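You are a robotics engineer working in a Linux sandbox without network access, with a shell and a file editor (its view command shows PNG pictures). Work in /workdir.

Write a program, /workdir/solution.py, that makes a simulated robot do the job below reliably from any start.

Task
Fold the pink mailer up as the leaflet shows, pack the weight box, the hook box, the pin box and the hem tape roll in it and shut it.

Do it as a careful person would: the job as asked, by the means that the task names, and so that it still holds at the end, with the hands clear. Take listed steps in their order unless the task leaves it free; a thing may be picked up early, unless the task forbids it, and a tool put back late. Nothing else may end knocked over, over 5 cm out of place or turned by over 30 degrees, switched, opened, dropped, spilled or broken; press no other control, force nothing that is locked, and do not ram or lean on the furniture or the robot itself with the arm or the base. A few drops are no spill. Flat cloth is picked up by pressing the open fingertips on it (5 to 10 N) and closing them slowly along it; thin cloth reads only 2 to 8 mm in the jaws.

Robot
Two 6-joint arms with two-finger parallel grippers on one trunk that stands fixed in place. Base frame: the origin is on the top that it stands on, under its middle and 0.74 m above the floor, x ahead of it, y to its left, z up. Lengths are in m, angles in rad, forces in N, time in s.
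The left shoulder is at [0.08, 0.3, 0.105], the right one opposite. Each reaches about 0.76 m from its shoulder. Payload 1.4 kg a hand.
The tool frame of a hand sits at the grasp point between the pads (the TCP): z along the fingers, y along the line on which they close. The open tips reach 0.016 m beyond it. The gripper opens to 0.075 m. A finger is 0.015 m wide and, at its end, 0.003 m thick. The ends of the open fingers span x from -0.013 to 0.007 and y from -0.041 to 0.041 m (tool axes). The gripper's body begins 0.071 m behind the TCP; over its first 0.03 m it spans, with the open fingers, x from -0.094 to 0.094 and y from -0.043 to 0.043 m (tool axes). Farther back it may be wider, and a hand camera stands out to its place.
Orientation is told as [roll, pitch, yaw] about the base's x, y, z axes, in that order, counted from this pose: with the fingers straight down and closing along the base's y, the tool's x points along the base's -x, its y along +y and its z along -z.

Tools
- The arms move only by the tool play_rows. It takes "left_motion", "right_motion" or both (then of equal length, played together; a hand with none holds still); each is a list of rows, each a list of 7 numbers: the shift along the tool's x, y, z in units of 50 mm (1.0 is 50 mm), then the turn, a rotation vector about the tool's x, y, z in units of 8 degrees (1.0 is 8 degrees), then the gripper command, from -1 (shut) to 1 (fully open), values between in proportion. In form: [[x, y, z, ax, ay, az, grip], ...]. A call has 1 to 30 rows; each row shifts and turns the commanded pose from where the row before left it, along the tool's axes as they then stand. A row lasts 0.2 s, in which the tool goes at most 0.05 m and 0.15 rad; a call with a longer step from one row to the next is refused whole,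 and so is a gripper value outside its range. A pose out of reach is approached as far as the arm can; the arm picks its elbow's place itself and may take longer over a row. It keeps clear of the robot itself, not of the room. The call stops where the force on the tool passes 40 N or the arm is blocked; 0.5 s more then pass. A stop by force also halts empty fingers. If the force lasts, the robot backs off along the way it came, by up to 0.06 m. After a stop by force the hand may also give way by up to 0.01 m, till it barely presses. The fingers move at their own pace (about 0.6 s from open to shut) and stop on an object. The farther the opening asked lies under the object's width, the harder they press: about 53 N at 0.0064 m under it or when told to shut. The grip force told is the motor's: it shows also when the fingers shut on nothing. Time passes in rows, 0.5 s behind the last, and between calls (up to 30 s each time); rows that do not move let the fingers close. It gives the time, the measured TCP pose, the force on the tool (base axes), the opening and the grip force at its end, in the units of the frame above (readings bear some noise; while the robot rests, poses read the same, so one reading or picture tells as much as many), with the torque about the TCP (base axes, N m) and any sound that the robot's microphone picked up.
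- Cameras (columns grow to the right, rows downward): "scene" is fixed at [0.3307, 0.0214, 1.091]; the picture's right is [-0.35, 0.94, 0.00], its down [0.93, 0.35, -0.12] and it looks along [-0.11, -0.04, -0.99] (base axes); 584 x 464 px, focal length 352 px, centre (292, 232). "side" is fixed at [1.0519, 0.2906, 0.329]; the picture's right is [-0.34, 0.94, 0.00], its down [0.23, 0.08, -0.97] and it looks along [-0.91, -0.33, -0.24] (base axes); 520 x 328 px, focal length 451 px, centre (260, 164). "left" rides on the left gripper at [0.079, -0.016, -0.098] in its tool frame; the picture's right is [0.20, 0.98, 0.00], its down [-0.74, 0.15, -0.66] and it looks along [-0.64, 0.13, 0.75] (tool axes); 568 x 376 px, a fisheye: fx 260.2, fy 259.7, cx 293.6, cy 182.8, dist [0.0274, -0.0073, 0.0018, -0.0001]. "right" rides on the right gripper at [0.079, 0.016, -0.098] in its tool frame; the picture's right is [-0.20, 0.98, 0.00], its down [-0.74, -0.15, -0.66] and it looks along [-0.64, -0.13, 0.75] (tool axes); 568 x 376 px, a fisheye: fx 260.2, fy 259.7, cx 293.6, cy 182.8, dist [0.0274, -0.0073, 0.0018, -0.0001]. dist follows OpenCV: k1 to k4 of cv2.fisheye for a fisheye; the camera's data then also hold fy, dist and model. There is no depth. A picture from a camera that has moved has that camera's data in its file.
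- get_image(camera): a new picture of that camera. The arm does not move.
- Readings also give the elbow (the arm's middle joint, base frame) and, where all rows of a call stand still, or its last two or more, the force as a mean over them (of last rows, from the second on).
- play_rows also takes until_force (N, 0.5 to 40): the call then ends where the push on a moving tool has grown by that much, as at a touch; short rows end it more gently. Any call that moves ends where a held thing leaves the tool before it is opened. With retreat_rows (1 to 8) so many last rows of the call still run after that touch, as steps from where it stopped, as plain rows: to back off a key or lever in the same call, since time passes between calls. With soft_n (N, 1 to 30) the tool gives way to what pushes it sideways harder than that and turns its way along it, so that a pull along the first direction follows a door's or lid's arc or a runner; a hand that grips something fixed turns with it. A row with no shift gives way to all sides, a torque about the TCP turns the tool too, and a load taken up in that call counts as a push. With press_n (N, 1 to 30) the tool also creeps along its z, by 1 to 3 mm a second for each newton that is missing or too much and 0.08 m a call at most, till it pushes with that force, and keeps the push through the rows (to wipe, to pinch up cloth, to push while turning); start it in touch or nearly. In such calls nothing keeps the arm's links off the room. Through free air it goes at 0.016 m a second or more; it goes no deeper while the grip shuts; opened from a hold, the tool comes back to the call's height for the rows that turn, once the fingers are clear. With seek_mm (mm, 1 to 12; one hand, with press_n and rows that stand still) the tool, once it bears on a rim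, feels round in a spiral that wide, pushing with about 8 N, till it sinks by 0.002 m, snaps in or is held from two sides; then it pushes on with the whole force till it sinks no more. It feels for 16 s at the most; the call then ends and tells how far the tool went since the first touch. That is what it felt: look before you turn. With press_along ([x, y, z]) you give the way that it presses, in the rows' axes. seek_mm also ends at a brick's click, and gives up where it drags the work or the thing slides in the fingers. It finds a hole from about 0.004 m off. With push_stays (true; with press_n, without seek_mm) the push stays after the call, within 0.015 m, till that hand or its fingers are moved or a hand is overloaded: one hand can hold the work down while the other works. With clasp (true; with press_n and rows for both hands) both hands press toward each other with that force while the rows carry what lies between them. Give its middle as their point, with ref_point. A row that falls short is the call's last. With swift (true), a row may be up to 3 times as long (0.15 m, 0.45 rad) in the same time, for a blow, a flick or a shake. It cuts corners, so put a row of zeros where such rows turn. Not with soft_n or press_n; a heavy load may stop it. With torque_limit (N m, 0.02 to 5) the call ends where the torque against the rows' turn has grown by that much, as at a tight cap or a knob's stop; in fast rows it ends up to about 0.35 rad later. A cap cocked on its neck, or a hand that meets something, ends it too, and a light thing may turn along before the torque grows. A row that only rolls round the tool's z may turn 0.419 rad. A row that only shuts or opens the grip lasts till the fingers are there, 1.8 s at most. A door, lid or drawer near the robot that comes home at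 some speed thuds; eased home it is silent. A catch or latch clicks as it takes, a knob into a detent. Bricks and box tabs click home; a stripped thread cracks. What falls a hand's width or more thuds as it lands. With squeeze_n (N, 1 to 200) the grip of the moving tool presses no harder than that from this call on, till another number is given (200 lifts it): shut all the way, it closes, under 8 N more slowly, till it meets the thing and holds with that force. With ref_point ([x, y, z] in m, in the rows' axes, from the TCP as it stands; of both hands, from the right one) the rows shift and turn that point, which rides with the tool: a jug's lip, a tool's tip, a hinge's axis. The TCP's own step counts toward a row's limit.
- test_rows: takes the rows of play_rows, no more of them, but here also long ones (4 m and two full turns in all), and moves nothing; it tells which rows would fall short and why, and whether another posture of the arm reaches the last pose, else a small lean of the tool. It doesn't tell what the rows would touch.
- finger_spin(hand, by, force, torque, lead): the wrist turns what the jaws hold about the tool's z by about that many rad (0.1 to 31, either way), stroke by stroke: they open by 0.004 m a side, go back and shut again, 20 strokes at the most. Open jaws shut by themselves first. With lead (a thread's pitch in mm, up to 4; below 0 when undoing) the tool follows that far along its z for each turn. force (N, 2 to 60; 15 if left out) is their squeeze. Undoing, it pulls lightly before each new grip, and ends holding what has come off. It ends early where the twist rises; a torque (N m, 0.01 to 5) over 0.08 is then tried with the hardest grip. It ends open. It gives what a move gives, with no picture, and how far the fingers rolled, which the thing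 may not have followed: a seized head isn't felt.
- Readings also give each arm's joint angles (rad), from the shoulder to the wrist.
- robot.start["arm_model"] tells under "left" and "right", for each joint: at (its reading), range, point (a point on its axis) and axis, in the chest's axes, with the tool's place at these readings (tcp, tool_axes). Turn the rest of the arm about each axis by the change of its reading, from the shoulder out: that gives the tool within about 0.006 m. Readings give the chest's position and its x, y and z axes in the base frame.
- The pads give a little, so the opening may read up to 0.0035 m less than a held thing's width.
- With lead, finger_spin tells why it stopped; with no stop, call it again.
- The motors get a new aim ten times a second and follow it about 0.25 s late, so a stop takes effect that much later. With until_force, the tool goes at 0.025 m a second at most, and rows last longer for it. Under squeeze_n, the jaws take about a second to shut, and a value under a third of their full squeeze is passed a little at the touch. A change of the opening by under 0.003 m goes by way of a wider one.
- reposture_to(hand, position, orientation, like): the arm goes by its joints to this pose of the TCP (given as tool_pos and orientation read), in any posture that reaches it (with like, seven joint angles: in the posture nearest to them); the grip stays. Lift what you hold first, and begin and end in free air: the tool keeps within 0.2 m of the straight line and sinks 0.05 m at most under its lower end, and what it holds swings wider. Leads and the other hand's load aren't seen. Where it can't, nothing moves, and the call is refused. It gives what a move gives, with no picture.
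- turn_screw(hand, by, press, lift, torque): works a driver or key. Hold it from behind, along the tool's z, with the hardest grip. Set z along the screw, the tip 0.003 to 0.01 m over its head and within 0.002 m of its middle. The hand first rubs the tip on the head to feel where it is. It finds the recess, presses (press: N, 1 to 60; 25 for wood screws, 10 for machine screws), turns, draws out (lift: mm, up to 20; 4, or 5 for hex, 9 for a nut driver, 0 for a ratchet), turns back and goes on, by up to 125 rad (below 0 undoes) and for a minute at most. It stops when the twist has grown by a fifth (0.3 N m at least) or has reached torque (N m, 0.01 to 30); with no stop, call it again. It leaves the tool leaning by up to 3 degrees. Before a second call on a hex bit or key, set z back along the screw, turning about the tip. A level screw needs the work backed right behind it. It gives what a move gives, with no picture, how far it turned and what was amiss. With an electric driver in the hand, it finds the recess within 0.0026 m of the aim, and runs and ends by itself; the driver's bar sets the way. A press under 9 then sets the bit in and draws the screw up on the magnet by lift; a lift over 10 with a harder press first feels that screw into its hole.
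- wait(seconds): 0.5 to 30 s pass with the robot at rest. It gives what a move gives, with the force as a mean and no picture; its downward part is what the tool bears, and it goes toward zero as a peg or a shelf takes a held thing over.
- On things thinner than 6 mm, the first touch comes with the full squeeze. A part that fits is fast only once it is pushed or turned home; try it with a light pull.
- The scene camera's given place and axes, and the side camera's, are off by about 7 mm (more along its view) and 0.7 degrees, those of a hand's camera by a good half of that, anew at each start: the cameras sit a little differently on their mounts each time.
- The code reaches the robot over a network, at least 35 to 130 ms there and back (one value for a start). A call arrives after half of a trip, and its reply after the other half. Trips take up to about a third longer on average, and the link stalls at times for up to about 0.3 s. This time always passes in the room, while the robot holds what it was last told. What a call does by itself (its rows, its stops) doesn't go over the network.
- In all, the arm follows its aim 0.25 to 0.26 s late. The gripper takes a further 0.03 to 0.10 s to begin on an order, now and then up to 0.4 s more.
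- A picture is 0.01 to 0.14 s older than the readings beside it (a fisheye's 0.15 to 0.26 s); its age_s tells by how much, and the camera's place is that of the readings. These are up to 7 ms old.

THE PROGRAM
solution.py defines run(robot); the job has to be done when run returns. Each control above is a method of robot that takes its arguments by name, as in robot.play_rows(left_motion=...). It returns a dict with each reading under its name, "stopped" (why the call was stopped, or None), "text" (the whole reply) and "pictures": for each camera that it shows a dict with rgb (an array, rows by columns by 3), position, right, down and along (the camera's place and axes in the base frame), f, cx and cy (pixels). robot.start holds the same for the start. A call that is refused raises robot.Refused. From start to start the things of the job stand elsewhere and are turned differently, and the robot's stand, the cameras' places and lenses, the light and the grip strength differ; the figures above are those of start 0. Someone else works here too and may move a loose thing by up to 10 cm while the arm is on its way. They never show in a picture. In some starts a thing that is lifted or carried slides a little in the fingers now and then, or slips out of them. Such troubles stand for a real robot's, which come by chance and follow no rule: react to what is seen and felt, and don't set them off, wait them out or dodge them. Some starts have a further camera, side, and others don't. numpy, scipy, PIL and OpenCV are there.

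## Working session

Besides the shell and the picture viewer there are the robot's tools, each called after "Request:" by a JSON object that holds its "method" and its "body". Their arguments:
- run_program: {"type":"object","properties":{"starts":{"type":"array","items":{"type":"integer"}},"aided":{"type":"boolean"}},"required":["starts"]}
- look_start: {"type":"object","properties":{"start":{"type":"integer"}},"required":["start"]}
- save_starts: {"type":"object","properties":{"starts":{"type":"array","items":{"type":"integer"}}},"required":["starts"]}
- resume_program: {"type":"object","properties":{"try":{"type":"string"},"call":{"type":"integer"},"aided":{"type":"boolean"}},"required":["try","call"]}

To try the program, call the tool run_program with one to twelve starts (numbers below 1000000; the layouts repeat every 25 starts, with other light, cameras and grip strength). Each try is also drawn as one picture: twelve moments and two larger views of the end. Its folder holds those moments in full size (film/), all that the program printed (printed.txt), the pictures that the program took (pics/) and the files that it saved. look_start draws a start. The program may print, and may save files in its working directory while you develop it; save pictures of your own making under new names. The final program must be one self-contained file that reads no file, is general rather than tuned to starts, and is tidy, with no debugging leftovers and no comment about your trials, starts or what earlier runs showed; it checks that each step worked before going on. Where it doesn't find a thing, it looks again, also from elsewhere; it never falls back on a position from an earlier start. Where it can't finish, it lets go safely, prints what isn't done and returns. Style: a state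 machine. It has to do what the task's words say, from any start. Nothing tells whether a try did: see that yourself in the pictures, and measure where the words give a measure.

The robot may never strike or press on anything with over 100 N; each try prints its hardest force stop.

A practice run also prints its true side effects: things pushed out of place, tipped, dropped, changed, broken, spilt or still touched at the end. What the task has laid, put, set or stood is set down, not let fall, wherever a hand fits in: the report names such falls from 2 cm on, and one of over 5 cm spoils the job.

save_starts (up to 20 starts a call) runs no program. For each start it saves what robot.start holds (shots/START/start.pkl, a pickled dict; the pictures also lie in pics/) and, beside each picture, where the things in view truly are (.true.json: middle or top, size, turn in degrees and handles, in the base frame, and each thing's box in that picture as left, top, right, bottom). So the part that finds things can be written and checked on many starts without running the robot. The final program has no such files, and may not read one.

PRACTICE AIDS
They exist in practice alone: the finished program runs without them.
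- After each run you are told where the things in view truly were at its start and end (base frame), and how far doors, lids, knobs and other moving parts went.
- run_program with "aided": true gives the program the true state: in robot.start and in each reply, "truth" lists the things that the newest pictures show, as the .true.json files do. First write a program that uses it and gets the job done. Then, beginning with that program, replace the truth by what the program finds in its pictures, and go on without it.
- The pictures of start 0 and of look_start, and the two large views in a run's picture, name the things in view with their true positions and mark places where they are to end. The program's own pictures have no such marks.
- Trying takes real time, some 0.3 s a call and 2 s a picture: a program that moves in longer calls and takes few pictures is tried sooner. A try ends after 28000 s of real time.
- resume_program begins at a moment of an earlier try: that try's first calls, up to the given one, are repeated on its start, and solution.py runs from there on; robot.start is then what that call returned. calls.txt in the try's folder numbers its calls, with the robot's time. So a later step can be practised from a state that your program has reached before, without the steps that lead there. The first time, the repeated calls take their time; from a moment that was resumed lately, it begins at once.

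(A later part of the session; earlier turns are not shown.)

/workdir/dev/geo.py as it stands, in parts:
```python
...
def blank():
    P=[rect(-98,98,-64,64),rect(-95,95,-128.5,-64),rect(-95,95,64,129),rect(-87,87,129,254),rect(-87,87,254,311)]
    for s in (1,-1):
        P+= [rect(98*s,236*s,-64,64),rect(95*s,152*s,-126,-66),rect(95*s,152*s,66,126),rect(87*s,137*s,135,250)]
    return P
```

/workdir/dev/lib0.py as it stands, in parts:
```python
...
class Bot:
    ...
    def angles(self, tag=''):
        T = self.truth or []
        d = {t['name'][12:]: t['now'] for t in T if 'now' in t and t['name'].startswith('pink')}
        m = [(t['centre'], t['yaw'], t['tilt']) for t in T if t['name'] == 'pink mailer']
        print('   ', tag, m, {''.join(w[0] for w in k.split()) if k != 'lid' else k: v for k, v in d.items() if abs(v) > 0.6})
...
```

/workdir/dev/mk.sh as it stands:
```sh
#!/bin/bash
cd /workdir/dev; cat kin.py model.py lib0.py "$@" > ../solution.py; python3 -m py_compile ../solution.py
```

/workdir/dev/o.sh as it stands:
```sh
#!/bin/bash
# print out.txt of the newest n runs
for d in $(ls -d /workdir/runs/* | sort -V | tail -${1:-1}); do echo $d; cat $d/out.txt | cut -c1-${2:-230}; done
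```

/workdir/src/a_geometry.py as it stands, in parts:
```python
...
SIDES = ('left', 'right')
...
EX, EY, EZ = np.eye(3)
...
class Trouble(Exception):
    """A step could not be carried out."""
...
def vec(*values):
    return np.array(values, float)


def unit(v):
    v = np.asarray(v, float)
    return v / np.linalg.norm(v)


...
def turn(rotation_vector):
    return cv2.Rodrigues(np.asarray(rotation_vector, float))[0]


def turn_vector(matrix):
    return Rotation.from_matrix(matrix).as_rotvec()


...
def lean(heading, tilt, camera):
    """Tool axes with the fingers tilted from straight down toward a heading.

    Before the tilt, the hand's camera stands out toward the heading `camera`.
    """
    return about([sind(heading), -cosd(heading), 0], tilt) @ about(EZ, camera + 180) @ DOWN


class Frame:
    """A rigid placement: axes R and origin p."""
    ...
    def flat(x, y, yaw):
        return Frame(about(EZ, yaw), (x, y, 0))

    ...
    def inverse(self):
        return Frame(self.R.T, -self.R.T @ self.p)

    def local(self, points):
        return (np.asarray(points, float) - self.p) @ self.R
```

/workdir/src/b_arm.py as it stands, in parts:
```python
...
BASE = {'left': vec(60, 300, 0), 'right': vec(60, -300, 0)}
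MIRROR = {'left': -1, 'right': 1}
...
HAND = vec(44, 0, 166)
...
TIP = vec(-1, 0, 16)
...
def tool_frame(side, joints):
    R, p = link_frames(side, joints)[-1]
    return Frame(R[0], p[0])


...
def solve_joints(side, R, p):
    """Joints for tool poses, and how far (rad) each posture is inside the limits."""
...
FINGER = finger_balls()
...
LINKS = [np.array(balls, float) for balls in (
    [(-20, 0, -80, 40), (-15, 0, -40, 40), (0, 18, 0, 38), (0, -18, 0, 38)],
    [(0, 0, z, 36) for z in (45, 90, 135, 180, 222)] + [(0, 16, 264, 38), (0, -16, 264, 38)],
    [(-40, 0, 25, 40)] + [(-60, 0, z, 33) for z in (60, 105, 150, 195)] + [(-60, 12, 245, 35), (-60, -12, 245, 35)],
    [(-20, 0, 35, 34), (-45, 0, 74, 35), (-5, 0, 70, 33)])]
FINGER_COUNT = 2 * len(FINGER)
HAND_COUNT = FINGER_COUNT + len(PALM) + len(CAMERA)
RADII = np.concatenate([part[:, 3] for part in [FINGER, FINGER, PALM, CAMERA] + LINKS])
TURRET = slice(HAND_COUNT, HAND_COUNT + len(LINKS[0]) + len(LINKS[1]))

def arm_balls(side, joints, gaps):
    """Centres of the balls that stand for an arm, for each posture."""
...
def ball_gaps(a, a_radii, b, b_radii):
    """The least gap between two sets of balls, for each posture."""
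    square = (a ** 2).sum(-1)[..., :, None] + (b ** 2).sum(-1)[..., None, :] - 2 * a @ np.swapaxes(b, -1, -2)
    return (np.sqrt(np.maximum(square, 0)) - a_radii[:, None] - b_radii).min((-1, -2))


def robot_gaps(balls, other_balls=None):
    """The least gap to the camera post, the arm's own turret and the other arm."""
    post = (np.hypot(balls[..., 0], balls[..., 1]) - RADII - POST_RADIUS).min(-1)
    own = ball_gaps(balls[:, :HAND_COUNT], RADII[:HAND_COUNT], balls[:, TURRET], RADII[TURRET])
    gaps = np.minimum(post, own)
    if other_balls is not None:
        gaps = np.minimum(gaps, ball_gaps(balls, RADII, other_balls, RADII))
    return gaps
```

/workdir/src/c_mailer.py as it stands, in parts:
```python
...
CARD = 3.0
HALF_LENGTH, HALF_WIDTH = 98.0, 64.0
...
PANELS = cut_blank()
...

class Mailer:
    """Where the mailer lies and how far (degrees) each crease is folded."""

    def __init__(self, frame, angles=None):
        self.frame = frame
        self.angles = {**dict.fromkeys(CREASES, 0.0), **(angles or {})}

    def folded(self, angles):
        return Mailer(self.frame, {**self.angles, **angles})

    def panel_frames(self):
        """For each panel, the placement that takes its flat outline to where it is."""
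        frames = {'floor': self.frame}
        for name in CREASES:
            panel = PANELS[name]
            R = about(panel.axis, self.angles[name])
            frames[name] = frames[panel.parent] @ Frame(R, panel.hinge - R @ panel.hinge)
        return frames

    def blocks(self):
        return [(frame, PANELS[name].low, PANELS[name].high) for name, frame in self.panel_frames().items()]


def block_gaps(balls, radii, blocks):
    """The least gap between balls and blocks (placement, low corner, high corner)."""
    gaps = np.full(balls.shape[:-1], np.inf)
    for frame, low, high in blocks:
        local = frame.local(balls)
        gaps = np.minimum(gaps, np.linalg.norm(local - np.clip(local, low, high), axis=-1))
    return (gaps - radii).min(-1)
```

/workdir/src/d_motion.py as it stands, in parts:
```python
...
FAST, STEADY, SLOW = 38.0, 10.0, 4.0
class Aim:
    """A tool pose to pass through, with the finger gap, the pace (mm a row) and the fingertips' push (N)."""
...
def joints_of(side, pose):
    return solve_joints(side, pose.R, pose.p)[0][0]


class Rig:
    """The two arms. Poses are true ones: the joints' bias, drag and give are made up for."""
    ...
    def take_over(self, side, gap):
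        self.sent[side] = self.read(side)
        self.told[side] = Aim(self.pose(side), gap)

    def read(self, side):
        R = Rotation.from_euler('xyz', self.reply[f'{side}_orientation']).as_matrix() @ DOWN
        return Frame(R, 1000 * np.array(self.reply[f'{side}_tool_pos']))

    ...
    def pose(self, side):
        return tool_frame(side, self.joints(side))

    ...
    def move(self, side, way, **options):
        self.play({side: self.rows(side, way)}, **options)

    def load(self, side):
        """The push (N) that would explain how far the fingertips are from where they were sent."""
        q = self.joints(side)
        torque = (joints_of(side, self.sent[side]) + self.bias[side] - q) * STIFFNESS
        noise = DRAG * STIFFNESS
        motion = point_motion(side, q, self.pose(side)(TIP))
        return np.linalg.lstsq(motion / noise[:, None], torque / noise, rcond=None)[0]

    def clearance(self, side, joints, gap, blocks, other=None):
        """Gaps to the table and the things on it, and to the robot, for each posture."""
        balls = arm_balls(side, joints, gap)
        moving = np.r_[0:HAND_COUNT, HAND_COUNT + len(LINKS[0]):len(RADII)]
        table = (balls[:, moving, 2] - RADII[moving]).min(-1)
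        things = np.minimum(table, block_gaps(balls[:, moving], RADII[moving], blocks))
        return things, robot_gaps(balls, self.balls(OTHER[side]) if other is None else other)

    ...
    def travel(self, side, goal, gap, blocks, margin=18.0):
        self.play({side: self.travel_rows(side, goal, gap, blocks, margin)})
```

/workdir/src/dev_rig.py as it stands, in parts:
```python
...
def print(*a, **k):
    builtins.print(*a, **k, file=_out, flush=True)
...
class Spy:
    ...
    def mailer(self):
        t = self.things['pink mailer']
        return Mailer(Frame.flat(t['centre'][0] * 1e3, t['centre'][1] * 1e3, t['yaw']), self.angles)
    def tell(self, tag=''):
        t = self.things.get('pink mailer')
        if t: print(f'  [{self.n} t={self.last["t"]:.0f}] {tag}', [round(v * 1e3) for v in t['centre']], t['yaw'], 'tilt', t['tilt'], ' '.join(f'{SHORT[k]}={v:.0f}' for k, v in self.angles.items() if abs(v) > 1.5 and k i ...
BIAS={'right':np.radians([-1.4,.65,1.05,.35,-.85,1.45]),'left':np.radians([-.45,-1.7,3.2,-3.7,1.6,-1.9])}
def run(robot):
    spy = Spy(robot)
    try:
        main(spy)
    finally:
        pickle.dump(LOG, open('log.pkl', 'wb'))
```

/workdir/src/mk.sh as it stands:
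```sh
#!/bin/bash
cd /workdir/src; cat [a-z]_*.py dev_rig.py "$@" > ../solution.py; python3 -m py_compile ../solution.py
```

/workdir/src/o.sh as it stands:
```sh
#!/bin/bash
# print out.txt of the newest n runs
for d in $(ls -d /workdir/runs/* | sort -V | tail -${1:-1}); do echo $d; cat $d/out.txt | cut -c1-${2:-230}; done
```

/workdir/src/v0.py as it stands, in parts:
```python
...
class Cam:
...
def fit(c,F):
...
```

```bash
cd /workdir/src
cat > v5.py <<'E'
exec(open('v0.py').read().split("if __name__")[0]); exec(open('d_motion.py').read())
from scipy.optimize import least_squares
import os,sys
if not os.path.exists('calib2.pkl'):
  out={}
  for run,F in (('024_start0',Frame.flat(92,-106,45)),('024_start6',Frame.flat(162.6,-35.4,45)),('024_start11',Frame.flat(140,90,90)),('020_start4',Frame.flat(233.3,35.4,45)),('020_start29',Frame.flat(233.3,35.4,45))):
    for e in pickle.load(open(f'../runs/{run}/log.pkl','rb')):
        if e['name']=='touch': out.setdefault((run,e['side']),[]).append((e['last'],))
        if e['name']!='get_image' or e['kw']['camera']=='scene': continue
        s=e['kw']['camera']; c=Cam(e['r']['pictures'][s]); T,r,n=fit(c,F); out.setdefault((run,s),[]).append((e['last'],c.T.R,c.T.p,T.R,T.p,r,n,F.p))
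  pickle.dump(out,open('calib2.pkl','wb'))
for (run,s),L in pickle.load(open('calib2.pkl','rb')).items():
    data=[];touch=[]
    for l in L:
        rig=Rig.__new__(Rig); rig.reply=l[0]; T=rig.read(s); q=joints_of(s,T)
        if len(l)==1: touch.append(q); continue
        last,R0,p0,R1,p1,r,n,mid=l
        if r>.8 or n<150 or T.p[2]<28: continue
        data.append((q,T.inverse()@Frame(R0,p0),Frame(R1,p1),mid))
    def res(x):
        out=[]
        for q,C,Tt,mid in data:
            P=tool_frame(s,q+np.radians(x[:6]))@C@Frame(turn(np.radians(x[6:9])),x[9:12]); look=Tt.local(mid)
            out+=list(P(look)-Tt(look))+list(np.degrees(turn_vector(P.R@Tt.R.T))*2)
        return np.r_[out,x[:6]/5,x[6:9]/.5,x[9:12]/4]
    x=least_squares(res,np.zeros(12),loss='soft_l1').x; r=res(x)[:-12].reshape(-1,6)
    print(run[4:],s,len(data),'joint',x[:6],'camrot',x[6:9],'campos',x[9:12],'mad',np.median(np.abs(r),0),'touch z',np.array([tool_frame(s,q+np.radians(x[:6]))(TIP)[2] for q in touch]))
E
python3 v5.py
```

```text
start0 right 9 joint [-3.1  0.3  1.8  0.1 -1.7  2. ] camrot [-0.4  0.1  0. ] campos [ 3.7 -0.2  4.1] mad [0.5 0.4 1.  0.7 0.9 0.8] touch z [-4.1 -4.9]
start0 left 9 joint [-1.   0.3  0.8 -1.3 -1.4  1.1] camrot [ 0.3 -0.1 -0.2] campos [ 3.5  3.7 -0.6] mad [0.9 0.6 0.4 0.5 0.3 0.8] touch z [-0.9 -1.5]
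start6 right 1 joint [-2.3 -1.8  3.9 -2.4 -0.9 -3.3] camrot [ 0.  -0.  -0.1] campos [ 0.6 -1.2  0.1] mad [0.1 0.  0.  0.2 0.1 0.1] touch z [-2.5 -3.8]
start6 left 8 joint [-0.3  0.4  1.9 -1.7  0.7  1.2] camrot [-0.2  0.1  0.1] campos [-1.4  3.1 -9.3] mad [0.7 0.2 1.  0.8 0.6 0.4] touch z [-3.3 -4.8]
start11 right 9 joint [ 0.1  1.  -0.8  0.7  1.6 -1.2] camrot [ 0.2 -0.   0. ] campos [-1.   2.1  8.1] mad [0.9 0.9 0.6 0.3 1.  0.7] touch z [-0.5 -0.7]
start11 left 9 joint [-1.   0.1  0.  -0.8 -1.1 -0.9] camrot [ 0.1 -0.3 -0.2] campos [-0.5  0.8 -3.7] mad [0.8 0.3 0.4 0.5 1.2 0.5] touch z [3.3 4.2]
start4 right 13 joint [-1.4  0.4  1.2  0.4 -0.9  1.6] camrot [-0.3 -0.1  0.1] campos [-4.1  1.2  6.1] mad [1.5 1.1 0.9 0.6 0.4 1. ] touch z []
start4 left 13 joint [-0.6 -1.6  2.7 -3.2  1.6 -2. ] camrot [-0.4 -0.  -0.2] campos [3.8 3.3 1.3] mad [0.9 1.1 1.  1.  0.7 1.8] touch z []
start29 right 13 joint [-1.4  0.9  0.9  0.3 -0.8  1.3] camrot [-0.  -0.5 -0.1] campos [-5.   2.1  1.7] mad [0.8 1.2 0.6 0.6 0.5 0.5] touch z []
start29 left 13 joint [-0.3 -1.8  3.8 -4.2  1.6 -1.8] camrot [-0.1  0.3  0.2] campos [-0.3  3.4 -1.8] mad [0.5 0.8 0.8 0.4 0.8 0.8] touch z []
```

```bash
cd /workdir/src
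python3 - <<'E'
s=open('b_arm.py').read()
s=s.replace('''TURRET = slice''','''MARGINS = np.concatenate([0.17 * (TIP[2] - FINGER[:, 2])] * 2 + [np.full(len(RADII) - FINGER_COUNT, 15.0)])
MOVING = np.r_[0:HAND_COUNT, HAND_COUNT + len(LINKS[0]):len(RADII)]
TURRET = slice''')
open('b_arm.py','w').write(s)
s=open('d_motion.py').read()
s=s.replace('''        moving = np.r_[0:HAND_COUNT, HAND_COUNT + len(LINKS[0]):len(RADII)]
        table = (balls[:, moving, 2] - RADII[moving]).min(-1)
        things = np.minimum(table, block_gaps(balls[:, moving], RADII[moving], blocks))
''','''        things = block_gaps(balls[:, MOVING], RADII[MOVING], blocks)
''')
open('d_motion.py','w').write(s)
s=open('c_mailer.py').read()
s=s.replace('''    def blocks(self):
        return [(frame, PANELS[name].low, PANELS[name].high) for name, frame in self.panel_frames().items()]
''','''    def moved(self, frame):
        return Mailer(frame, self.angles)

    def blocks(self, without=()):
        return [(frame, PANELS[name].low, PANELS[name].high)
                for name, frame in self.panel_frames().items() if name not in without]
''')
s=s.replace('''class Mailer:''','''def spring_back(peak):
    """The angle at which a crease comes to rest after a fold as far as `peak`."""
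    return 0.55 * max(0.0, peak - 12)


def crease_torque(name, angle):
    """What it takes (N mm) to fold a crease this far for the first time."""
    panel = PANELS[name]
    return 1.3 * np.ptp(panel.outline @ panel.axis) * np.radians(angle - spring_back(angle))


class Mailer:''')
open('c_mailer.py','w').write(s)
s=open('dev_rig.py').read()
a=s.index("BIAS="); b=s.index("def run(robot)")
s=s[:a]+'''BIASES={(402,228):([-3.1,.3,1.8,.1,-1.7,2.],[-1,.3,.8,-1.3,-1.4,1.1]),(529,265):([-1.4,.65,1.05,.35,-.85,1.45],[-.45,-1.7,3.2,-3.7,1.6,-1.9]),
  (121,525):([.1,1,-.8,.7,1.6,-1.2],[-1,.1,0,-.8,-1.1,-.9])}
BIAS={s:np.zeros(6) for s in SIDES}
def aided_job(spy):
    t=spy.things['notions order tray']; key=tuple(round(v*1e3) for v in t['centre'][:2]); rig=Rig(spy)
    if key in BIASES: BIAS.update(right=np.radians(BIASES[key][0]),left=np.radians(BIASES[key][1]))
    rig.bias=BIAS
    for s in SIDES: rig.take_over(s,rig.told[s].gap)
    tray=(Frame.flat(*key,t['yaw']),vec(-103,-80,0),vec(103,80,26))
    edge=Frame.flat(318,90,90) if key[1]>500 else Frame.flat(225,-225,45) if key!=(324,191) else Frame.flat(260,-260,45)
    return rig,edge,tray
'''+s[b:]
open('dev_rig.py','w').write(s)
E
cat > e_plan.py <<'E'


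# ---------------------------------------------------------------- choosing postures

ANY_AXES = np.array([lean(heading, tilt, camera)
                     for tilt, count in ((0, 1), (12, 6), (24, 12), (36, 16), (48, 20), (60, 24))
                     for heading in np.arange(count) * 360 / count for camera in range(0, 360, 24)])


def shortfall(values, wanted, scale):
    return (np.maximum(0, wanted - values) / scale) ** 2


def at_tip(R, point):
    """The tool pose that has the middle between the fingertips at a point."""
    return Frame(R, point - R @ TIP)


def rate(side, axes, tips, gap, blocks, others=None):
    """Joints for tool axes and fingertip places, and how cramped each posture is."""
    q, room = solve_joints(side, axes, tips - axes @ TIP)
    cost = np.full(len(q), np.inf)
    ok = room > 0.07
    if ok.any():
        balls = arm_balls(side, q[ok], gap)
        cost[ok] = (shortfall(room[ok], 0.3, 0.12) + shortfall(robot_gaps(balls, others), 35, 5)
                    + shortfall(block_gaps(balls[:, MOVING], (RADII + MARGINS)[MOVING], blocks), 0, 2.5))
    return q, cost


def cheapest_chain(states, costs, weights):
    """One state from each stage, so that the states' costs and the steps between them are least."""
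    total, back, last = None, [], None
    for stage, cost in zip(states, costs):
        keep = np.argsort(cost)[:min(450, np.isfinite(cost).sum())]
        if not len(keep):
            raise Trouble('a place is out of reach')
        here = stage[keep] * weights
        if last is None:
            total, came = cost[keep], None
        else:
            steps = total[:, None] + ((last[:, None] - here) ** 2).sum(-1)
            total, came = steps.min(0) + cost[keep], steps.argmin(0)
        back.append((keep, came))
        last = here
    index, chain = total.argmin(), []
    for keep, came in reversed(back):
        chain.append(keep[index])
        index = index if came is None else came[index]
    return chain[::-1], total.min()


class Stop:
    """A place for the shut fingertips, what is in the way there, and how they push."""

    def __init__(self, point, blocks, step=STEADY, push=(0, 0, 0)):
        self.point, self.blocks, self.step, self.push = point, blocks, step, np.array(push, float)


def plan_stroke(side, stops, others=None):
    """Aims that lead the shut fingertips through the stops with the hand well clear, and their cost."""
    rated = [rate(side, ANY_AXES, stop.point, 0, stop.blocks, others) for stop in stops]
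    costs = [cost + (np.linalg.norm(np.cross(ANY_AXES @ HAND, stop.push), axis=1) / 900) ** 2
             for stop, (_, cost) in zip(stops, rated)]
    chain, cost = cheapest_chain([q for q, _ in rated], costs, vec(3, 3, 3, 3, 3, 2.2))
    print('   stroke', side, round(cost), [round(c[k]) for c, k in zip(costs, chain)], [describe(ANY_AXES[k]) for k in chain])
    return [Aim(at_tip(ANY_AXES[k], stop.point), 0, stop.step, stop.push) for k, stop in zip(chain, stops)], cost


def swept_balls(side, aims):
    poses = [aim.pose for aim in aims]
    q, _ = solve_joints(side, [pose.R for pose in poses], [pose.p for pose in poses])
    return arm_balls(side, q, np.array([aim.gap for aim in aims]))


def describe(R):
    z = R[:, 2]
    return '%d>%d c%d' % (round(np.degrees(np.arccos(-z[2]))), np.degrees(np.arctan2(z[1], z[0])), np.degrees(np.arctan2(R[1, 0], R[0, 0])))
E
python3 - <<'E'
s=open('/workdir/src/b_arm.py').read()
s=s.replace('''    if other_balls is not None:
        gaps = np.minimum(gaps, ball_gaps(balls, RADII, other_balls, RADII))
''','''    for other in () if other_balls is None else other_balls:
        gaps = np.minimum(gaps, ball_gaps(balls, RADII, other, RADII))
''').replace("the arm's own turret and the other arm.","the arm's own turret and the other arm's postures.")
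open('/workdir/src/b_arm.py','w').write(s)
E
cat > f_job.py <<'E'


# ---------------------------------------------------------------- the job

BALANCE = vec(0, 50, 0)
TABLE_FRICTION = 0.5
REST_POSE = {side: Frame(lean(0, 10, 180), (330, -MIRROR[side] * 300, 150)) for side in SIDES}
BEHIND = -5.0


class Job:
    def __init__(self, rig, edge, tray, mailer):
        self.rig, self.edge, self.tray, self.mailer = rig, edge, tray, mailer

    def blocks(self, mailer=None, without=()):
        table = (self.edge, vec(-2000, 0, -100), vec(2000, 2000, 0))
        return [table, self.tray] + (mailer or self.mailer).blocks(without)

    def go(self, side, pose, gap=0.0):
        self.rig.travel(side, pose, gap, self.blocks())

    def park(self, side):
        self.go(side, REST_POSE[side], self.rig.told[side].gap)

    def withdraw(self, side, distance=40.0):
        told = self.rig.told[side]
        self.rig.move(side, [Aim(told.pose, told.gap), Aim(told.pose @ Frame(p=-EZ * distance), told.gap, 20)])

    def press(self, side, points, force, blocks, others=None):
        """Set the shut fingertips down on the first point, in a posture that suits all the points."""
        cost = sum(rate(side, ANY_AXES, point + EZ * 3, 0, blocks, others)[1] for point in points)
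        cost = cost + (np.linalg.norm(np.cross(ANY_AXES @ HAND, EZ), axis=1) / 70) ** 2
        R = ANY_AXES[cost.argmin()]
        print('   press', side, round(cost.min()), describe(R))
        self.go(side, at_tip(R, points[0] + EZ * 24))
        down = at_tip(R, points[0] - EZ * 5)
        self.rig.move(side, [Aim(down, 0, SLOW), Aim(down, 0, SLOW, -EZ * force)])
        return R

    def drag_to_edge(self):
        """Slide the blank till the front wall juts out over the table's edge."""
        frame = self.mailer.frame
        here = self.edge.local(frame.p)
        base = self.edge.local(BASE['right'])
        shift = self.edge.R @ vec(max(0, base[0] + 205 - here[0]), HALF_WIDTH + 18 - here[1], 0)
        point = frame(BALANCE) + unit(shift) * 85 + EZ * CARD
        R = self.press('left', [point, point + shift], 3, self.blocks(), self.rig.balls('right'))
        push = unit(shift) * 8 * TABLE_FRICTION - EZ * 3
        end = at_tip(R, point + shift - EZ * 5)
        self.rig.move('left', [Aim(self.rig.told['left'].pose, 0, push=push), Aim(end, 0, push=push), Aim(end, 0)])
        self.withdraw('left', 30)

    def fold_stops(self, crease, path, panel=None, mailer=None):
        """Stops for (angle, x, y, z): the crease's angle, and the fingertips' place on the flat blank."""
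        stops, hinge = [], PANELS[crease]
        for angle, *point in path:
            state = (mailer or self.mailer).folded({crease: angle})
            frame = state.panel_frames()[crease]
            lever = (point - hinge.hinge) @ hinge.outward
            force = crease_torque(crease, angle) / lever if angle > self.mailer.angles[crease] else 0
            stops.append(Stop(frame(point), self.blocks(state), STEADY, frame.R[:, 2] * force))
        return stops

    def raise_front_wall(self, peak=160):
        x = 45
        path = [(0, x, -150, 25), (0, x, -146, -20), (0, x, -121, -24), (30, x, -114, -14), (60, x, -112, BEHIND),
                (90, x, -112, BEHIND), (115, x, -112, BEHIND), (140, x, -112, BEHIND), (peak, x, -112, BEHIND)]
        path += [(115, x, -114, -9), (spring_back(peak), x, -125, -22)]
        stops = self.fold_stops('front wall', path)
        for stop in stops[-2:]:
            stop.push *= 0
        aims, _ = plan_stroke('right', stops)
        self.press('left', [self.mailer.frame((x - 10, 35, CARD))], 8,
                   self.blocks(self.mailer.folded({'front wall': peak})), swept_balls('right', aims[4:9]))
        aims, _ = plan_stroke('right', stops, self.rig.balls('left'))
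        self.go('right', aims[0].pose)
        self.run('right', aims[1:])
        self.withdraw('right')
        self.withdraw('left')

    def run(self, side, aims):
        self.rig.move(side, aims)
E
cat > x4.py <<'E'
def dev_job(spy):
    rig,edge,tray=aided_job(spy); job=Job(rig,edge,tray,spy.mailer())
    def look(tag=''):
        spy.tell(tag)
        if not isinstance(spy.robot,globals().get('Fake',int)): job.mailer=spy.mailer()
    def run(side,aims):
        for k,a in enumerate(aims):
            rig.move(side,[a]); spy.tell(f'{k} err {job.mailer.frame.R.T@(rig.pose(side)(TIP)-a.pose(TIP))} load {job.mailer.frame.R.T@rig.load(side)} |{np.linalg.norm(a.push):.1f}|')
    job.run=run; job.look=look; job.fake=isinstance(spy.robot,globals().get('Fake',int))
    return job
def main(spy):
    job=dev_job(spy); job.drag_to_edge(); job.look('dragged')
    if job.fake:
        h=job.edge.local(job.mailer.frame.p); job.mailer.frame.p=job.edge(vec(max(h[0],job.edge.local(BASE['right'])[0]+205),82,0))
    job.raise_front_wall(); job.look('front')
E
./mk.sh x4.py; python3 fake.py 0 4 11 8| grep -v ' err '
```

```text
   press left 0 12>-120 c47
  [4 t=12] dragged [92, -106, 2] 45.0 tilt 0 
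   stroke right 4 [0, 0, 0, 0, 0, 0, 0, 0, 0, 0, 0] ['48>108 c-149', '48>108 c-149', '48>108 c-149', '48>108 c-149', '48>108 c-149', '48>108 c-149', '48>108 c-149', '48>108 c-149', '48>108 c-149', '48>90 c-154', '48>72 c-155']
   press left 0 12>-120 c47
   stroke right 4 [0, 0, 0, 0, 0, 0, 0, 0, 0, 0, 0] ['48>108 c-149', '48>108 c-149', '48>108 c-149', '48>108 c-149', '48>108 c-149', '48>108 c-149', '48>108 c-149', '48>108 c-149', '48>108 c-149', '48>90 c-154', '48>72 c-155']
  [19 t=34] front [92, -106, 2] 45.0 tilt 0 
robot time 34 cpu 3.1
   press left 0 12>-59 c120
  [4 t=9] dragged [233, 35, 2] 45.0 tilt 0 
   stroke right 5 [0, 0, 0, 0, 0, 0, 0, 0, 0, 0, 0] ['48>108 c-149', '48>108 c-149', '48>108 c-149', '48>108 c-149', '48>108 c-149', '48>108 c-149', '48>108 c-149', '36>112 c-146', '36>112 c-146', '24>90 c-146', '24>90 c-146']
   press left 0 12>-120 c47
   stroke right 5 [0, 0, 0, 0, 0, 0, 0, 0, 0, 0, 0] ['48>108 c-149', '48>108 c-149', '48>108 c-149', '48>108 c-149', '48>108 c-149', '48>108 c-149', '48>108 c-149', '48>108 c-149', '48>108 c-149', '48>108 c-149', '36>90 c-149']
   FAKE: robot gap 150, table gap 7
  [19 t=34] front [233, 35, 2] 45.0 tilt 0 
robot time 34 cpu 2.8
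   press left 0 12>-59 c120
  [4 t=9] dragged [140, 90, 2] 90.0 tilt 0 
   stroke right 18 [0, 0, 3, 3, 3, 1, 0, 1, 1, 0, 0] ['60>119 c161', '60>119 c161', '60>119 c-174', '60>119 c-174', '60>119 c-174', '60>119 c-159', '60>119 c-159', '60>119 c-159', '60>119 c-159', '48>108 c-166', '48>90 c-171']
   press left 0 12>-120 c47
   stroke right 18 [0, 0, 3, 3, 3, 1, 0, 1, 1, 0, 0] ['60>119 c161', '60>119 c161', '60>119 c-174', '60>119 c-174', '60>119 c-174', '60>119 c-159', '60>119 c-146', '60>119 c-146', '60>119 c-146', '48>108 c-149', '48>90 c-154']
   FAKE: robot gap 108, table gap -15
   FAKE: robot gap 108, table gap -64
   FAKE: robot gap 102, table gap -56
   FAKE: robot gap 81, table gap -42
   FAKE: robot gap 56, table gap -3
  [19 t=35] front [140, 90, 2] 90.0 tilt 0 
robot time 35 cpu 2.5
   press left 0 12>-120 c23
  [5 t=14] dragged [127, -141, 2] 45.0 tilt 0 
   stroke right 5 [0, 0, 0, 0, 1, 0, 0, 0, 0, 0, 0] ['24>119 c-144', '36>112 c-146', '48>108 c-149', '48>108 c-149', '48>108 c-149', '48>108 c-149', '48>108 c-149', '48>108 c-149', '48>108 c-149', '48>90 c-154', '48>72 c-155']
   press left 0 12>-120 c47
   stroke right 5 [0, 0, 0, 0, 1, 0, 0, 0, 0, 0, 0] ['24>119 c-144', '36>112 c-146', '48>108 c-149', '48>108 c-149', '48>108 c-149', '48>108 c-149', '48>108 c-149', '48>108 c-149', '48>108 c-149', '48>90 c-154', '48>72 c-155']
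   FAKE: robot gap 84, table gap 5
  [20 t=36] front [127, -141, 2] 45.0 tilt 0 
robot time 36 cpu 3.1
```

Request:
{"method": "run_program", "body": {"starts": [0], "aided": true}}

```text
start 0: the program ran to its end; ended at 38 s after 19 calls; force stops 0; side effects: none; picture: runs/025_start0/film.png
truly, at the start (base frame, m): pink mailer middle [0.092, -0.106, 0.002], turned 45.0 degrees; weight box middle [0.339, 0.238, 0.014], turned -42.0 degrees; pink mailer inside top [0.089, -0.103, 0.003], turned 45.0 degrees; hook box middle [0.41, 0.164, 0.015], turned -49.0 degrees; pin box middle [0.395, 0.292, 0.014], turned -44.0 degrees; hem tape roll middle [0.466, 0.219, 0.015], turned -46.0 degrees; notions order tray middle [0.402, 0.228, 0.005], turned -46.0 degrees; bobbin cover middle [0.481, 0.403, 0.018], turned 45.0 degrees; thread guide post middle [0.431, 0.445, 0.027], turned 45.0 degrees; bobbin case middle [0.544, 0.332, 0.007], turned 45.0 degrees; pin rack middle [0.484, 0.442, 0.009], turned 45.0 degrees; spool felt middle [0.528, 0.45, 0.015], turned 45.0 degrees; spool pin middle [0.481, 0.495, 0.051], turned 45.0 degrees; wound bobbin middle [0.594, 0.382, 0.006], turned 45.0 degrees; hem guide middle [0.629, 0.31, 0.008], turned 45.0 degrees; pink mailer right front ear middle [0.247, -0.086, 0.002], turned to -0.0 degrees (shut 90.0, open 0.0)
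truly, at the end (base frame, m): pink mailer middle [0.122, -0.117, 0.002], turned 45.0 degrees; weight box middle [0.339, 0.238, 0.014], turned -42.0 degrees; pink mailer inside top [0.12, -0.114, 0.003], turned 45.0 degrees; hook box middle [0.41, 0.164, 0.015], turned -49.0 degrees; pin box middle [0.395, 0.292, 0.014], turned -44.0 degrees; hem tape roll middle [0.466, 0.219, 0.015], turned -46.0 degrees; pink mailer back wall middle [0.054, -0.049, 0.002], turned to 0.0 degrees (shut 90.0, open 0.0); pink mailer right outer wall middle [0.215, -0.024, 0.002], turned to 0.0 degrees (shut 90.0, open 0.0); pink mailer right back ear middle [0.142, 0.038, 0.002], turned to 0.0 degrees (shut 90.0, open 0.0); pink mailer front wall middle [0.191, -0.185, 0.002], turned to 0.0 degrees (shut 90.0, open 0.0); pink mailer right wall top middle [0.24, 0.001, 0.002], turned to -0.0 degrees (shut 90.0, open 0.0); pink mailer right front ear middle [0.277, -0.097, 0.002], turned to 0.1 degrees (shut 90.0, open 0.0); pink mailer right inner wall middle [0.265, 0.026, 0.002], turned to -0.0 degrees (shut 90.0, open 0.0); pink mailer lid middle [-0.013, 0.018, 0.002], turned to -0.0 degrees (shut 90.0, open 0.0); pink mailer right lid wing middle [0.065, 0.098, 0.002], turned to 0.0 degrees (shut 90.0, open 0.0); pink mailer left back ear middle [-0.032, -0.137, 0.002], turned to 0.0 degrees (shut 90.0, open 0.0)
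truly, parts that move: pink mailer right front ear turns from 90 (shut) to 0 (open) degrees: -0 at the start, -0 to 0.1 on the way, 0.1 at the end; pink mailer front wall turns from 90 (shut) to 0 (open) degrees: 0 at the start, 0 to 0 on the way, 0 at the end; pink mailer right outer wall turns from 90 (shut) to 0 (open) degrees: 0 at the start, 0 to 0 on the way, 0 at the end; pink mailer right wall top turns from 90 (shut) to 0 (open) degrees: 0 at the start, 0 to 0 on the way, -0 at the end; pink mailer back wall turns from 90 (shut) to 0 (open) degrees: -0 at the start, -0 to -0 on the way, 0 at the end; pink mailer right back ear turns from 90 (shut) to 0 (open) degrees: 0 at the start, 0 to 0 on the way, 0 at the end; pink mailer right inner wall turns from 90 (shut) to 0 (open) degrees: 0 at the start, 0 to 0 on the way, -0 at the end; pink mailer left outer wall turns from 90 (shut) to 0 (open) degrees: 0 at the start, 0 to 0 on the way, 0 at the end
```

```bash
cd /workdir/src; ./o.sh 1 170 | grep -v stroke
```

```text
/workdir/runs/025_start0
   press left 0 12>-120 c47
  [4 t=12] dragged [122, -117, 2] 45.0 tilt 0 
   press left 0 12>-120 c47
  [8 t=24] 0 err [-0.9  0.1  0.7] load [ 0.9  1.9 -2.8] |0.0| [122, -117, 2] 45.0 tilt 0 
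  [9 t=25] 1 err [  1.8 -20.7   1.7] load [ 1.4  6.2 -7.9] |0.0| [122, -117, 2] 45.0 tilt 0 
  [10 t=26] 2 err [-1.7  0.2  3.3] load [0.2 1.4 0.6] |1.7| [122, -117, 2] 45.0 tilt 0 
  [11 t=28] 3 err [-3.2 11.1 10.2] load [ 0.4 -1.3  1.5] |3.0| [122, -117, 2] 45.0 tilt 0 
  [12 t=29] 4 err [-4.7 11.3  8.4] load [ 0.7  2.2 -1.6] |4.2| [122, -117, 2] 45.0 tilt 0 
  [13 t=30] 5 err [-4.6  8.6  2.7] load [ 0.6  1.7 -1.2] |5.2| [122, -117, 2] 45.0 tilt 0 
  [14 t=31] 6 err [-3.9  4.2 -4.7] load [ 0.1  0.6 -1.2] |6.3| [122, -117, 2] 45.0 tilt 0 
  [15 t=32] 7 err [ -1.6  -3.5 -12.2] load [-0.1  1.4 -2.2] |7.1| [122, -117, 2] 45.0 tilt 0 
  [16 t=34] 8 err [-1.8 -0.  -2.8] load [-0.  -2.6  2.9] |0.0| [122, -117, 2] 45.0 tilt 0 
  [17 t=36] 9 err [-0.6  0.8  0.4] load [ 0.1 -0.5 -0.4] |0.0| [122, -117, 2] 45.0 tilt 0 
  [19 t=38] front [122, -117, 2] 45.0 tilt 0 
```

```bash
cd /workdir/src; cat > lg.py <<'E'
"""lg.py RUN first last : print logged calls"""
import sys,pickle,glob,numpy as np
for f in ('a_geometry','b_arm','c_mailer'): exec(open(f+'.py').read())
np.set_printoptions(precision=1,suppress=True,linewidth=200)
L=pickle.load(open(glob.glob(f'../runs/{sys.argv[1]}*/log.pkl')[0],'rb'))
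for e in L:
    if int(sys.argv[2])<=e['n']<=int(sys.argv[3]) and 'kw' in e:
        r=e['last']; m=[t for t in e['r'].get('truth',[]) if t['name']=='pink mailer']
        print(e['n'],e['name'],{k:len(v) if isinstance(v,list) else v for k,v in e['kw'].items()},*[f"{s[0]} {np.array(r[s+'_tool_pos'])*1e3} F{np.array(r[s+'_wrist_force'])} g{r[s+'_finger_gap']*1e3:.1f}" for s in SIDES],m and (m[0]['centre'],m[0]['yaw']))
E
python3 lg.py 025 1 6; cd ../dev; grep -l -i drag *.py; grep -i -n "drag\|twist" ../runs/0*/out.txt | head -20
```

```text
1 play_rows {'left_motion': 23} l [141.2 -93.4  47.8] F[ 0.8 -1.1  0.7] g0.0 r [ 398.1 -295.1  119.2] F[ 0.4  0.7 -0.1] g75.1 ([0.092, -0.106, 0.002], 45.0)
2 play_rows {'left_motion': 9} l [141.1 -94.   21.3] F[-0.3  1.1  5.6] g0.0 r [ 398.1 -295.1  119.2] F[-0.5  0.2  0.3] g75.1 ([0.092, -0.106, 0.002], 45.0)
3 play_rows {'left_motion': 13} l [ 245.2 -129.6   22.3] F[ 0.  -0.1  0.2] g0.0 r [ 398.2 -295.   119.2] F[ 0.3 -0.5 -0.3] g75.1 ([0.122, -0.117, 0.002], 45.0)
4 play_rows {'left_motion': 3} l [ 243.8 -121.7   41.6] F[ 0.   0.1 -0.6] g0.0 r [ 398.1 -295.1  119.2] F[-0.3  0.   0.5] g75.1 ([0.122, -0.117, 0.002], 45.0)
5 play_rows {'left_motion': 4} l [126.5 -62.2  46.5] F[ 1.3 -1.6  0. ] g0.0 r [ 398.2 -295.1  119.2] F[-0.6 -0.7  0.6] g75.1 ([0.122, -0.117, 0.002], 45.0)
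6 play_rows {'left_motion': 10} l [125.2 -62.   20.4] F[ 0.1  0.2 10. ] g0.0 r [ 398.2 -295.1  119.2] F[-0.4 -0.7  0.3] g75.1 ([0.122, -0.117, 0.002], 45.0)
../runs/025_start0/out.txt:2:  [4 t=12] dragged [122, -117, 2] 45.0 tilt 0 
```

```bash
cd /workdir/src; cat > x5.py <<'E'
def main(spy):
    rig,edge,tray=aided_job(spy); job=Job(rig,edge,tray,spy.mailer()); side='left'
    for k,(force,tilt,head,cam,gap,step) in enumerate(((12,12,-120,47,0,5),(12,12,-120,47,0,15),(20,0,0,47,0,5),(12,25,-43,47,0,5),(12,25,-133,47,0,5),(12,15,-43,47,60,5),(12,0,0,47,75,5))):
        job.mailer=spy.mailer(); F=job.mailer.frame; d=-F.R[:,1]*(1 if k%2==0 else -1)*40; P=F((20 if k else 0,0 if k%2==0 else -20,3)); P=F((0,-30,3)); R=lean(head,tilt,cam)
        job.go(side,at_tip(R,P+EZ*(24+gap/6)),gap); lift=gap/2*abs(R[2,1]); T=at_tip(R,P+EZ*(lift-5))
        rig.move(side,[Aim(T,gap,SLOW),Aim(T,gap,SLOW,-EZ*force)]); t0=rig.pose(side)(TIP); print((force,tilt,head,cam,gap,step),'load',F.R.T@rig.load(side))
        for j in (1,2):
            rig.move(side,[Aim(Frame(R,T.p+d*j/1.3),gap,step,-EZ*force)]); G=spy.mailer().frame
            print('    tip',F.R.T@(rig.pose(side)(TIP)-t0),'blank',F.local(G(F.local(P)))-F.local(P),round(G.yaw-F.yaw),'load',F.R.T@rig.load(side),'F',F.R.T@rig.reply['left_wrist_force'])
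        here=rig.pose(side); rig.move(side,[Aim(here,gap),Aim(Frame(here.R,here.p+EZ*30),gap,20)])
E
./mk.sh x5.py; python3 fake.py 0 | grep -i 'fake\|time'
```

```text
   FAKE: robot gap 11, table gap 50
   FAKE: robot gap -6, table gap 53
   FAKE: robot gap -7, table gap 50
   FAKE: robot gap 8, table gap 88
   FAKE: robot gap 5, table gap 14
   FAKE: robot gap -10, table gap 13
   FAKE: robot gap -12, table gap 6
   FAKE: out of reach left [-1.41, 1.24, 0.47, 1.54, 0.1, 0.88]
   FAKE: robot gap -8, table gap 2
   FAKE: robot gap -2, table gap 66
   FAKE: robot gap -30, table gap 91
   FAKE: robot gap -30, table gap 20
   FAKE: robot gap -48, table gap 28
   FAKE: robot gap -53, table gap 31
   FAKE: robot gap -56, table gap 28
   FAKE: robot gap -37, table gap 81
   FAKE: robot gap -10, table gap 96
   FAKE: robot gap -14, table gap 40
   FAKE: robot gap -26, table gap 48
   FAKE: robot gap -49, table gap 50
   FAKE: robot gap -50, table gap 47
   FAKE: robot gap -23, table gap 98
   FAKE: robot gap 10, table gap 39
   FAKE: robot gap -3, table gap 40
   FAKE: robot gap -7, table gap 36
   FAKE: out of reach left [-1.41, 1.24, 0.36, 1.53, 0.08, 0.88]
   FAKE: robot gap -17, table gap 30
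robot time 92 cpu 1.3
```

Request:
{"method": "run_program", "body": {"starts": [0], "aided": true}}

```text
start 0: the program crashed; ended at 14 s after 5 calls; force stops 0; side effects: hem mailer is still touched; picture: runs/026_start0/film.png
truly, at the start (base frame, m): pink mailer middle [0.092, -0.106, 0.002], turned 45.0 degrees; weight box middle [0.339, 0.238, 0.014], turned -42.0 degrees; pink mailer inside top [0.089, -0.103, 0.003], turned 45.0 degrees; hook box middle [0.41, 0.164, 0.015], turned -49.0 degrees; pin box middle [0.395, 0.292, 0.014], turned -44.0 degrees; hem tape roll middle [0.466, 0.219, 0.015], turned -46.0 degrees; notions order tray middle [0.402, 0.228, 0.005], turned -46.0 degrees; bobbin cover middle [0.481, 0.403, 0.018], turned 45.0 degrees; thread guide post middle [0.431, 0.445, 0.027], turned 45.0 degrees; bobbin case middle [0.544, 0.332, 0.007], turned 45.0 degrees; pin rack middle [0.484, 0.442, 0.009], turned 45.0 degrees; spool felt middle [0.528, 0.45, 0.015], turned 45.0 degrees; spool pin middle [0.481, 0.495, 0.051], turned 45.0 degrees; wound bobbin middle [0.594, 0.382, 0.006], turned 45.0 degrees; hem guide middle [0.629, 0.31, 0.008], turned 45.0 degrees; pink mailer right front ear middle [0.247, -0.086, 0.002], turned to -0.0 degrees (shut 90.0, open 0.0)
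truly, at the end (base frame, m): pink mailer middle [0.092, -0.106, 0.002], turned 45.0 degrees; weight box middle [0.339, 0.238, 0.014], turned -42.0 degrees; pink mailer inside top [0.089, -0.103, 0.003], turned 45.0 degrees; hook box middle [0.413, 0.194, 0.015], turned -49.0 degrees; pin box middle [0.395, 0.292, 0.014], turned -44.0 degrees; hem tape roll middle [0.466, 0.219, 0.015], turned -46.0 degrees; pink mailer front wall middle [0.16, -0.174, 0.002], turned to 0.0 degrees (shut 90.0, open 0.0); pink mailer right outer wall middle [0.185, -0.013, 0.002], turned to 0.0 degrees (shut 90.0, open 0.0); pink mailer right front ear middle [0.247, -0.086, 0.002], turned to 0.0 degrees (shut 90.0, open 0.0); pink mailer back wall middle [0.024, -0.038, 0.002], turned to -0.0 degrees (shut 90.0, open 0.0); pink mailer left outer wall middle [-0.001, -0.199, 0.002], turned to 0.0 degrees (shut 90.0, open 0.0); pink mailer left front ear middle [0.072, -0.261, 0.002], turned to 0.0 degrees (shut 90.0, open 0.0); pink mailer right wall top middle [0.21, 0.012, 0.002], turned to -0.0 degrees (shut 90.0, open 0.0); pink mailer right back ear middle [0.112, 0.049, 0.002], turned to 0.0 degrees (shut 90.0, open 0.0); pink mailer left wall top middle [-0.026, -0.224, 0.002], turned to -0.0 degrees (shut 90.0, open 0.0); pink mailer left back ear middle [-0.063, -0.126, 0.002], turned to 0.0 degrees (shut 90.0, open 0.0)
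truly, parts that move: pink mailer right front ear turns from 90 (shut) to 0 (open) degrees: -0 at the start, -0 to -0 on the way, 0 at the end; pink mailer front wall turns from 90 (shut) to 0 (open) degrees: 0 at the start, 0 to 0 on the way, 0 at the end; pink mailer right outer wall turns from 90 (shut) to 0 (open) degrees: 0 at the start, 0 to 0 on the way, 0 at the end; pink mailer back wall turns from 90 (shut) to 0 (open) degrees: -0 at the start, -0 to -0 on the way, -0 at the end; pink mailer left outer wall turns from 90 (shut) to 0 (open) degrees: 0 at the start, 0 to 0 on the way, 0 at the end; pink mailer left front ear turns from 90 (shut) to 0 (open) degrees: -0 at the start, -0 to -0 on the way, 0 at the end; pink mailer right wall top turns from 90 (shut) to 0 (open) degrees: 0 at the start, 0 to 0 on the way, -0 at the end; pink mailer right back ear turns from 90 (shut) to 0 (open) degrees: 0 at the start, 0 to 0 on the way, 0 at the end
Traceback (most recent call last):
  File "solution.py", line 743, in run
    main(spy)
    ~~~~^^^^^
  File "solution.py", line 755, in main
    here=rig.pose(side); rig.move(side,[Aim(here,gap),Aim(Frame(here.R,here.p+EZ*30),gap,20)])
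                         ~~~~~~~~^^^^^^^^^^^^^^^^^^^^^^^^^^^^^^^^^^^^^^^^^^^^^^^^^^^^^^^^^^^^^
  File "solution.py", line 453, in move
    self.play({side: self.rows(side, way)}, **options)
    ~~~~~~~~~^^^^^^^^^^^^^^^^^^^^^^^^^^^^^^^^^^^^^^^^^
  File "solution.py", line 450, in play
    raise Trouble(f'the arm was held up: {why}')
<run_path>.Trouble: the arm was held up: left hand out of reach, approached as far as the arm can
```

```bash
cd /workdir/src; ./o.sh 1 170
```

```text
/workdir/runs/026_start0
(12, 12, -120, 47, 0, 5) load [ -0.6  -0.4 -14.9]
    tip [ 2.4 -3.4 -0.4] blank [0. 0. 0.] 0 load [  0.3  -2.6 -15.1] F [ 0.1  5.4 14.2]
    tip [ 2.7 -4.9 -0.8] blank [0. 0. 0.] 0 load [  0.8  -5.4 -15.6] F [-0.6  7.8 14.9]
   ! 5 None ["left hand out of reach, approached as far as the arm can: row 1 (row 1: the arm would meet the robot's body; short by 0.012 m and 0.017 rad)"]
```

```bash
cd /workdir/src; cat > x5.py <<'E'
def main(spy):
    rig,edge,tray=aided_job(spy); job=Job(rig,edge,tray,spy.mailer()); side='left'
    for k,(force,tilt,head,cam,gap,step) in enumerate(((6,12,-120,47,0,8),(6,12,-120,47,0,8),(6,25,-43,47,0,8),(6,25,-133,47,0,8),(6,15,-43,47,60,8),(0,15,-43,47,60,8))):
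        job.mailer=spy.mailer(); F=job.mailer.frame; d=-F.R[:,1]*(1 if k%2==0 else -1); P=F((0,0 if k%2==0 else -30,3)); R=lean(head,tilt,cam)
        if force==0: P=F((0,-165,0)); d=F.R[:,0]; force=6
        job.go(side,at_tip(R,P+EZ*(24+gap/6)),gap); lift=gap/2*abs(R[2,1]); T=at_tip(R,P+EZ*(lift-5))
        rig.move(side,[Aim(T,gap,SLOW),Aim(T,gap,SLOW,-EZ*force)]); t0=rig.pose(side)(TIP); print((force,tilt,head,cam,gap,step),'load',F.R.T@rig.load(side))
        for j in (1,2,3):
            rig.move(side,[Aim(Frame(R,T.p+d*(j*10-10)),gap,step,-EZ*force+d*(4+j*1.5))]); G=spy.mailer().frame
            print('    tip',F.R.T@(rig.pose(side)(TIP)-t0),'blank',F.local(G(F.local(P)))-F.local(P),round(G.yaw-F.yaw),'load',F.R.T@rig.load(side),'F',F.R.T@rig.reply['left_wrist_force'])
        here=at_tip(R,rig.pose(side)(TIP)) if not isinstance(spy.robot,globals().get('Fake',int)) else T; rig.move(side,[Aim(here,gap),Aim(Frame(here.R,here.p+EZ*30),gap,20)])
E
./mk.sh x5.py; python3 fake.py 4 | grep -i 'fake\|time'
```

```text
robot time 56 cpu 0.6
```

Request:
{"method": "run_program", "body": {"starts": [4], "aided": true}}

```text
start 4: the program ran to its end; ended at 55 s after 36 calls; force stops 0; side effects: none; picture: runs/027_start4/film.png
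truly, at the start (base frame, m): pink mailer middle [0.233, 0.035, 0.002], turned 45.0 degrees; weight box middle [0.544, 0.328, 0.014], turned -137.0 degrees; pink mailer inside top [0.231, 0.038, 0.003], turned 45.0 degrees; hook box middle [0.465, 0.264, 0.015], turned -144.0 degrees; pin box middle [0.593, 0.267, 0.014], turned -139.0 degrees; hem tape roll middle [0.514, 0.202, 0.015], turned -141.0 degrees; pink mailer right inner wall middle [0.376, 0.178, 0.002], turned to 0.0 degrees (shut 90.0, open 0.0); notions order tray middle [0.529, 0.265, 0.005], turned -141.0 degrees; pink mailer right wall top middle [0.351, 0.153, 0.002], turned to 0.0 degrees (shut 90.0, open 0.0); pink mailer right back ear middle [0.253, 0.19, 0.002], turned to 0.0 degrees (shut 90.0, open 0.0); pink mailer right outer wall middle [0.326, 0.128, 0.002], turned to 0.0 degrees (shut 90.0, open 0.0); pink mailer right lid wing middle [0.176, 0.25, 0.002], turned to 0.0 degrees (shut 90.0, open 0.0); pink mailer right front ear middle [0.388, 0.055, 0.002], turned to -0.0 degrees (shut 90.0, open 0.0); pink mailer left front ear middle [0.213, -0.119, 0.002], turned to -0.0 degrees (shut 90.0, open 0.0); pink mailer front wall middle [0.301, -0.033, 0.002], turned to 0.0 degrees (shut 90.0, open 0.0); pink mailer back wall middle [0.165, 0.104, 0.002], turned to -0.0 degrees (shut 90.0, open 0.0)
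truly, at the end (base frame, m): pink mailer middle [0.22, 0.047, 0.002], turned 45.0 degrees; weight box middle [0.544, 0.328, 0.014], turned -137.0 degrees; pink mailer inside top [0.217, 0.05, 0.003], turned 45.0 degrees; hook box middle [0.465, 0.264, 0.015], turned -144.0 degrees; pin box middle [0.593, 0.267, 0.014], turned -139.0 degrees; hem tape roll middle [0.514, 0.202, 0.015], turned -141.0 degrees; pink mailer front wall middle [0.288, -0.021, 0.002], turned to 0.1 degrees (shut 90.0, open 0.0); pink mailer right front ear middle [0.374, 0.067, 0.002], turned to 0.0 degrees (shut 90.0, open 0.0); pink mailer left front ear middle [0.2, -0.108, 0.002], turned to 0.0 degrees (shut 90.0, open 0.0); pink mailer right outer wall middle [0.312, 0.14, 0.002], turned to 0.0 degrees (shut 90.0, open 0.0); pink mailer right wall top middle [0.337, 0.165, 0.002], turned to -0.0 degrees (shut 90.0, open 0.0); pink mailer left outer wall middle [0.127, -0.046, 0.002], turned to 0.0 degrees (shut 90.0, open 0.0); pink mailer right inner wall middle [0.362, 0.19, 0.002], turned to 0.0 degrees (shut 90.0, open 0.0); pink mailer left wall top middle [0.102, -0.071, 0.002], turned to 0.0 degrees (shut 90.0, open 0.0); pink mailer back wall middle [0.151, 0.115, 0.002], turned to 0.0 degrees (shut 90.0, open 0.0); pink mailer right back ear middle [0.239, 0.202, 0.002], turned to 0.0 degrees (shut 90.0, open 0.0)
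truly, parts that move: pink mailer right inner wall turns from 90 (shut) to 0 (open) degrees: 0 at the start, 0 to 0 on the way, 0 at the end; pink mailer right wall top turns from 90 (shut) to 0 (open) degrees: 0 at the start, 0 to 0 on the way, -0 at the end; pink mailer right back ear turns from 90 (shut) to 0 (open) degrees: 0 at the start, 0 to 0 on the way, 0 at the end; pink mailer right outer wall turns from 90 (shut) to 0 (open) degrees: 0 at the start, 0 to 0.1 on the way, 0 at the end; pink mailer right lid wing turns from 90 (shut) to 0 (open) degrees: 0 at the start, 0 to 0 on the way, 0 at the end; pink mailer right front ear turns from 90 (shut) to 0 (open) degrees: -0 at the start, -0 to -0 on the way, 0 at the end; pink mailer left front ear turns from 90 (shut) to 0 (open) degrees: -0 at the start, -0 to -0 on the way, 0 at the end; pink mailer front wall turns from 90 (shut) to 0 (open) degrees: 0 at the start, 0 to 0.1 on the way, 0.1 at the end
```

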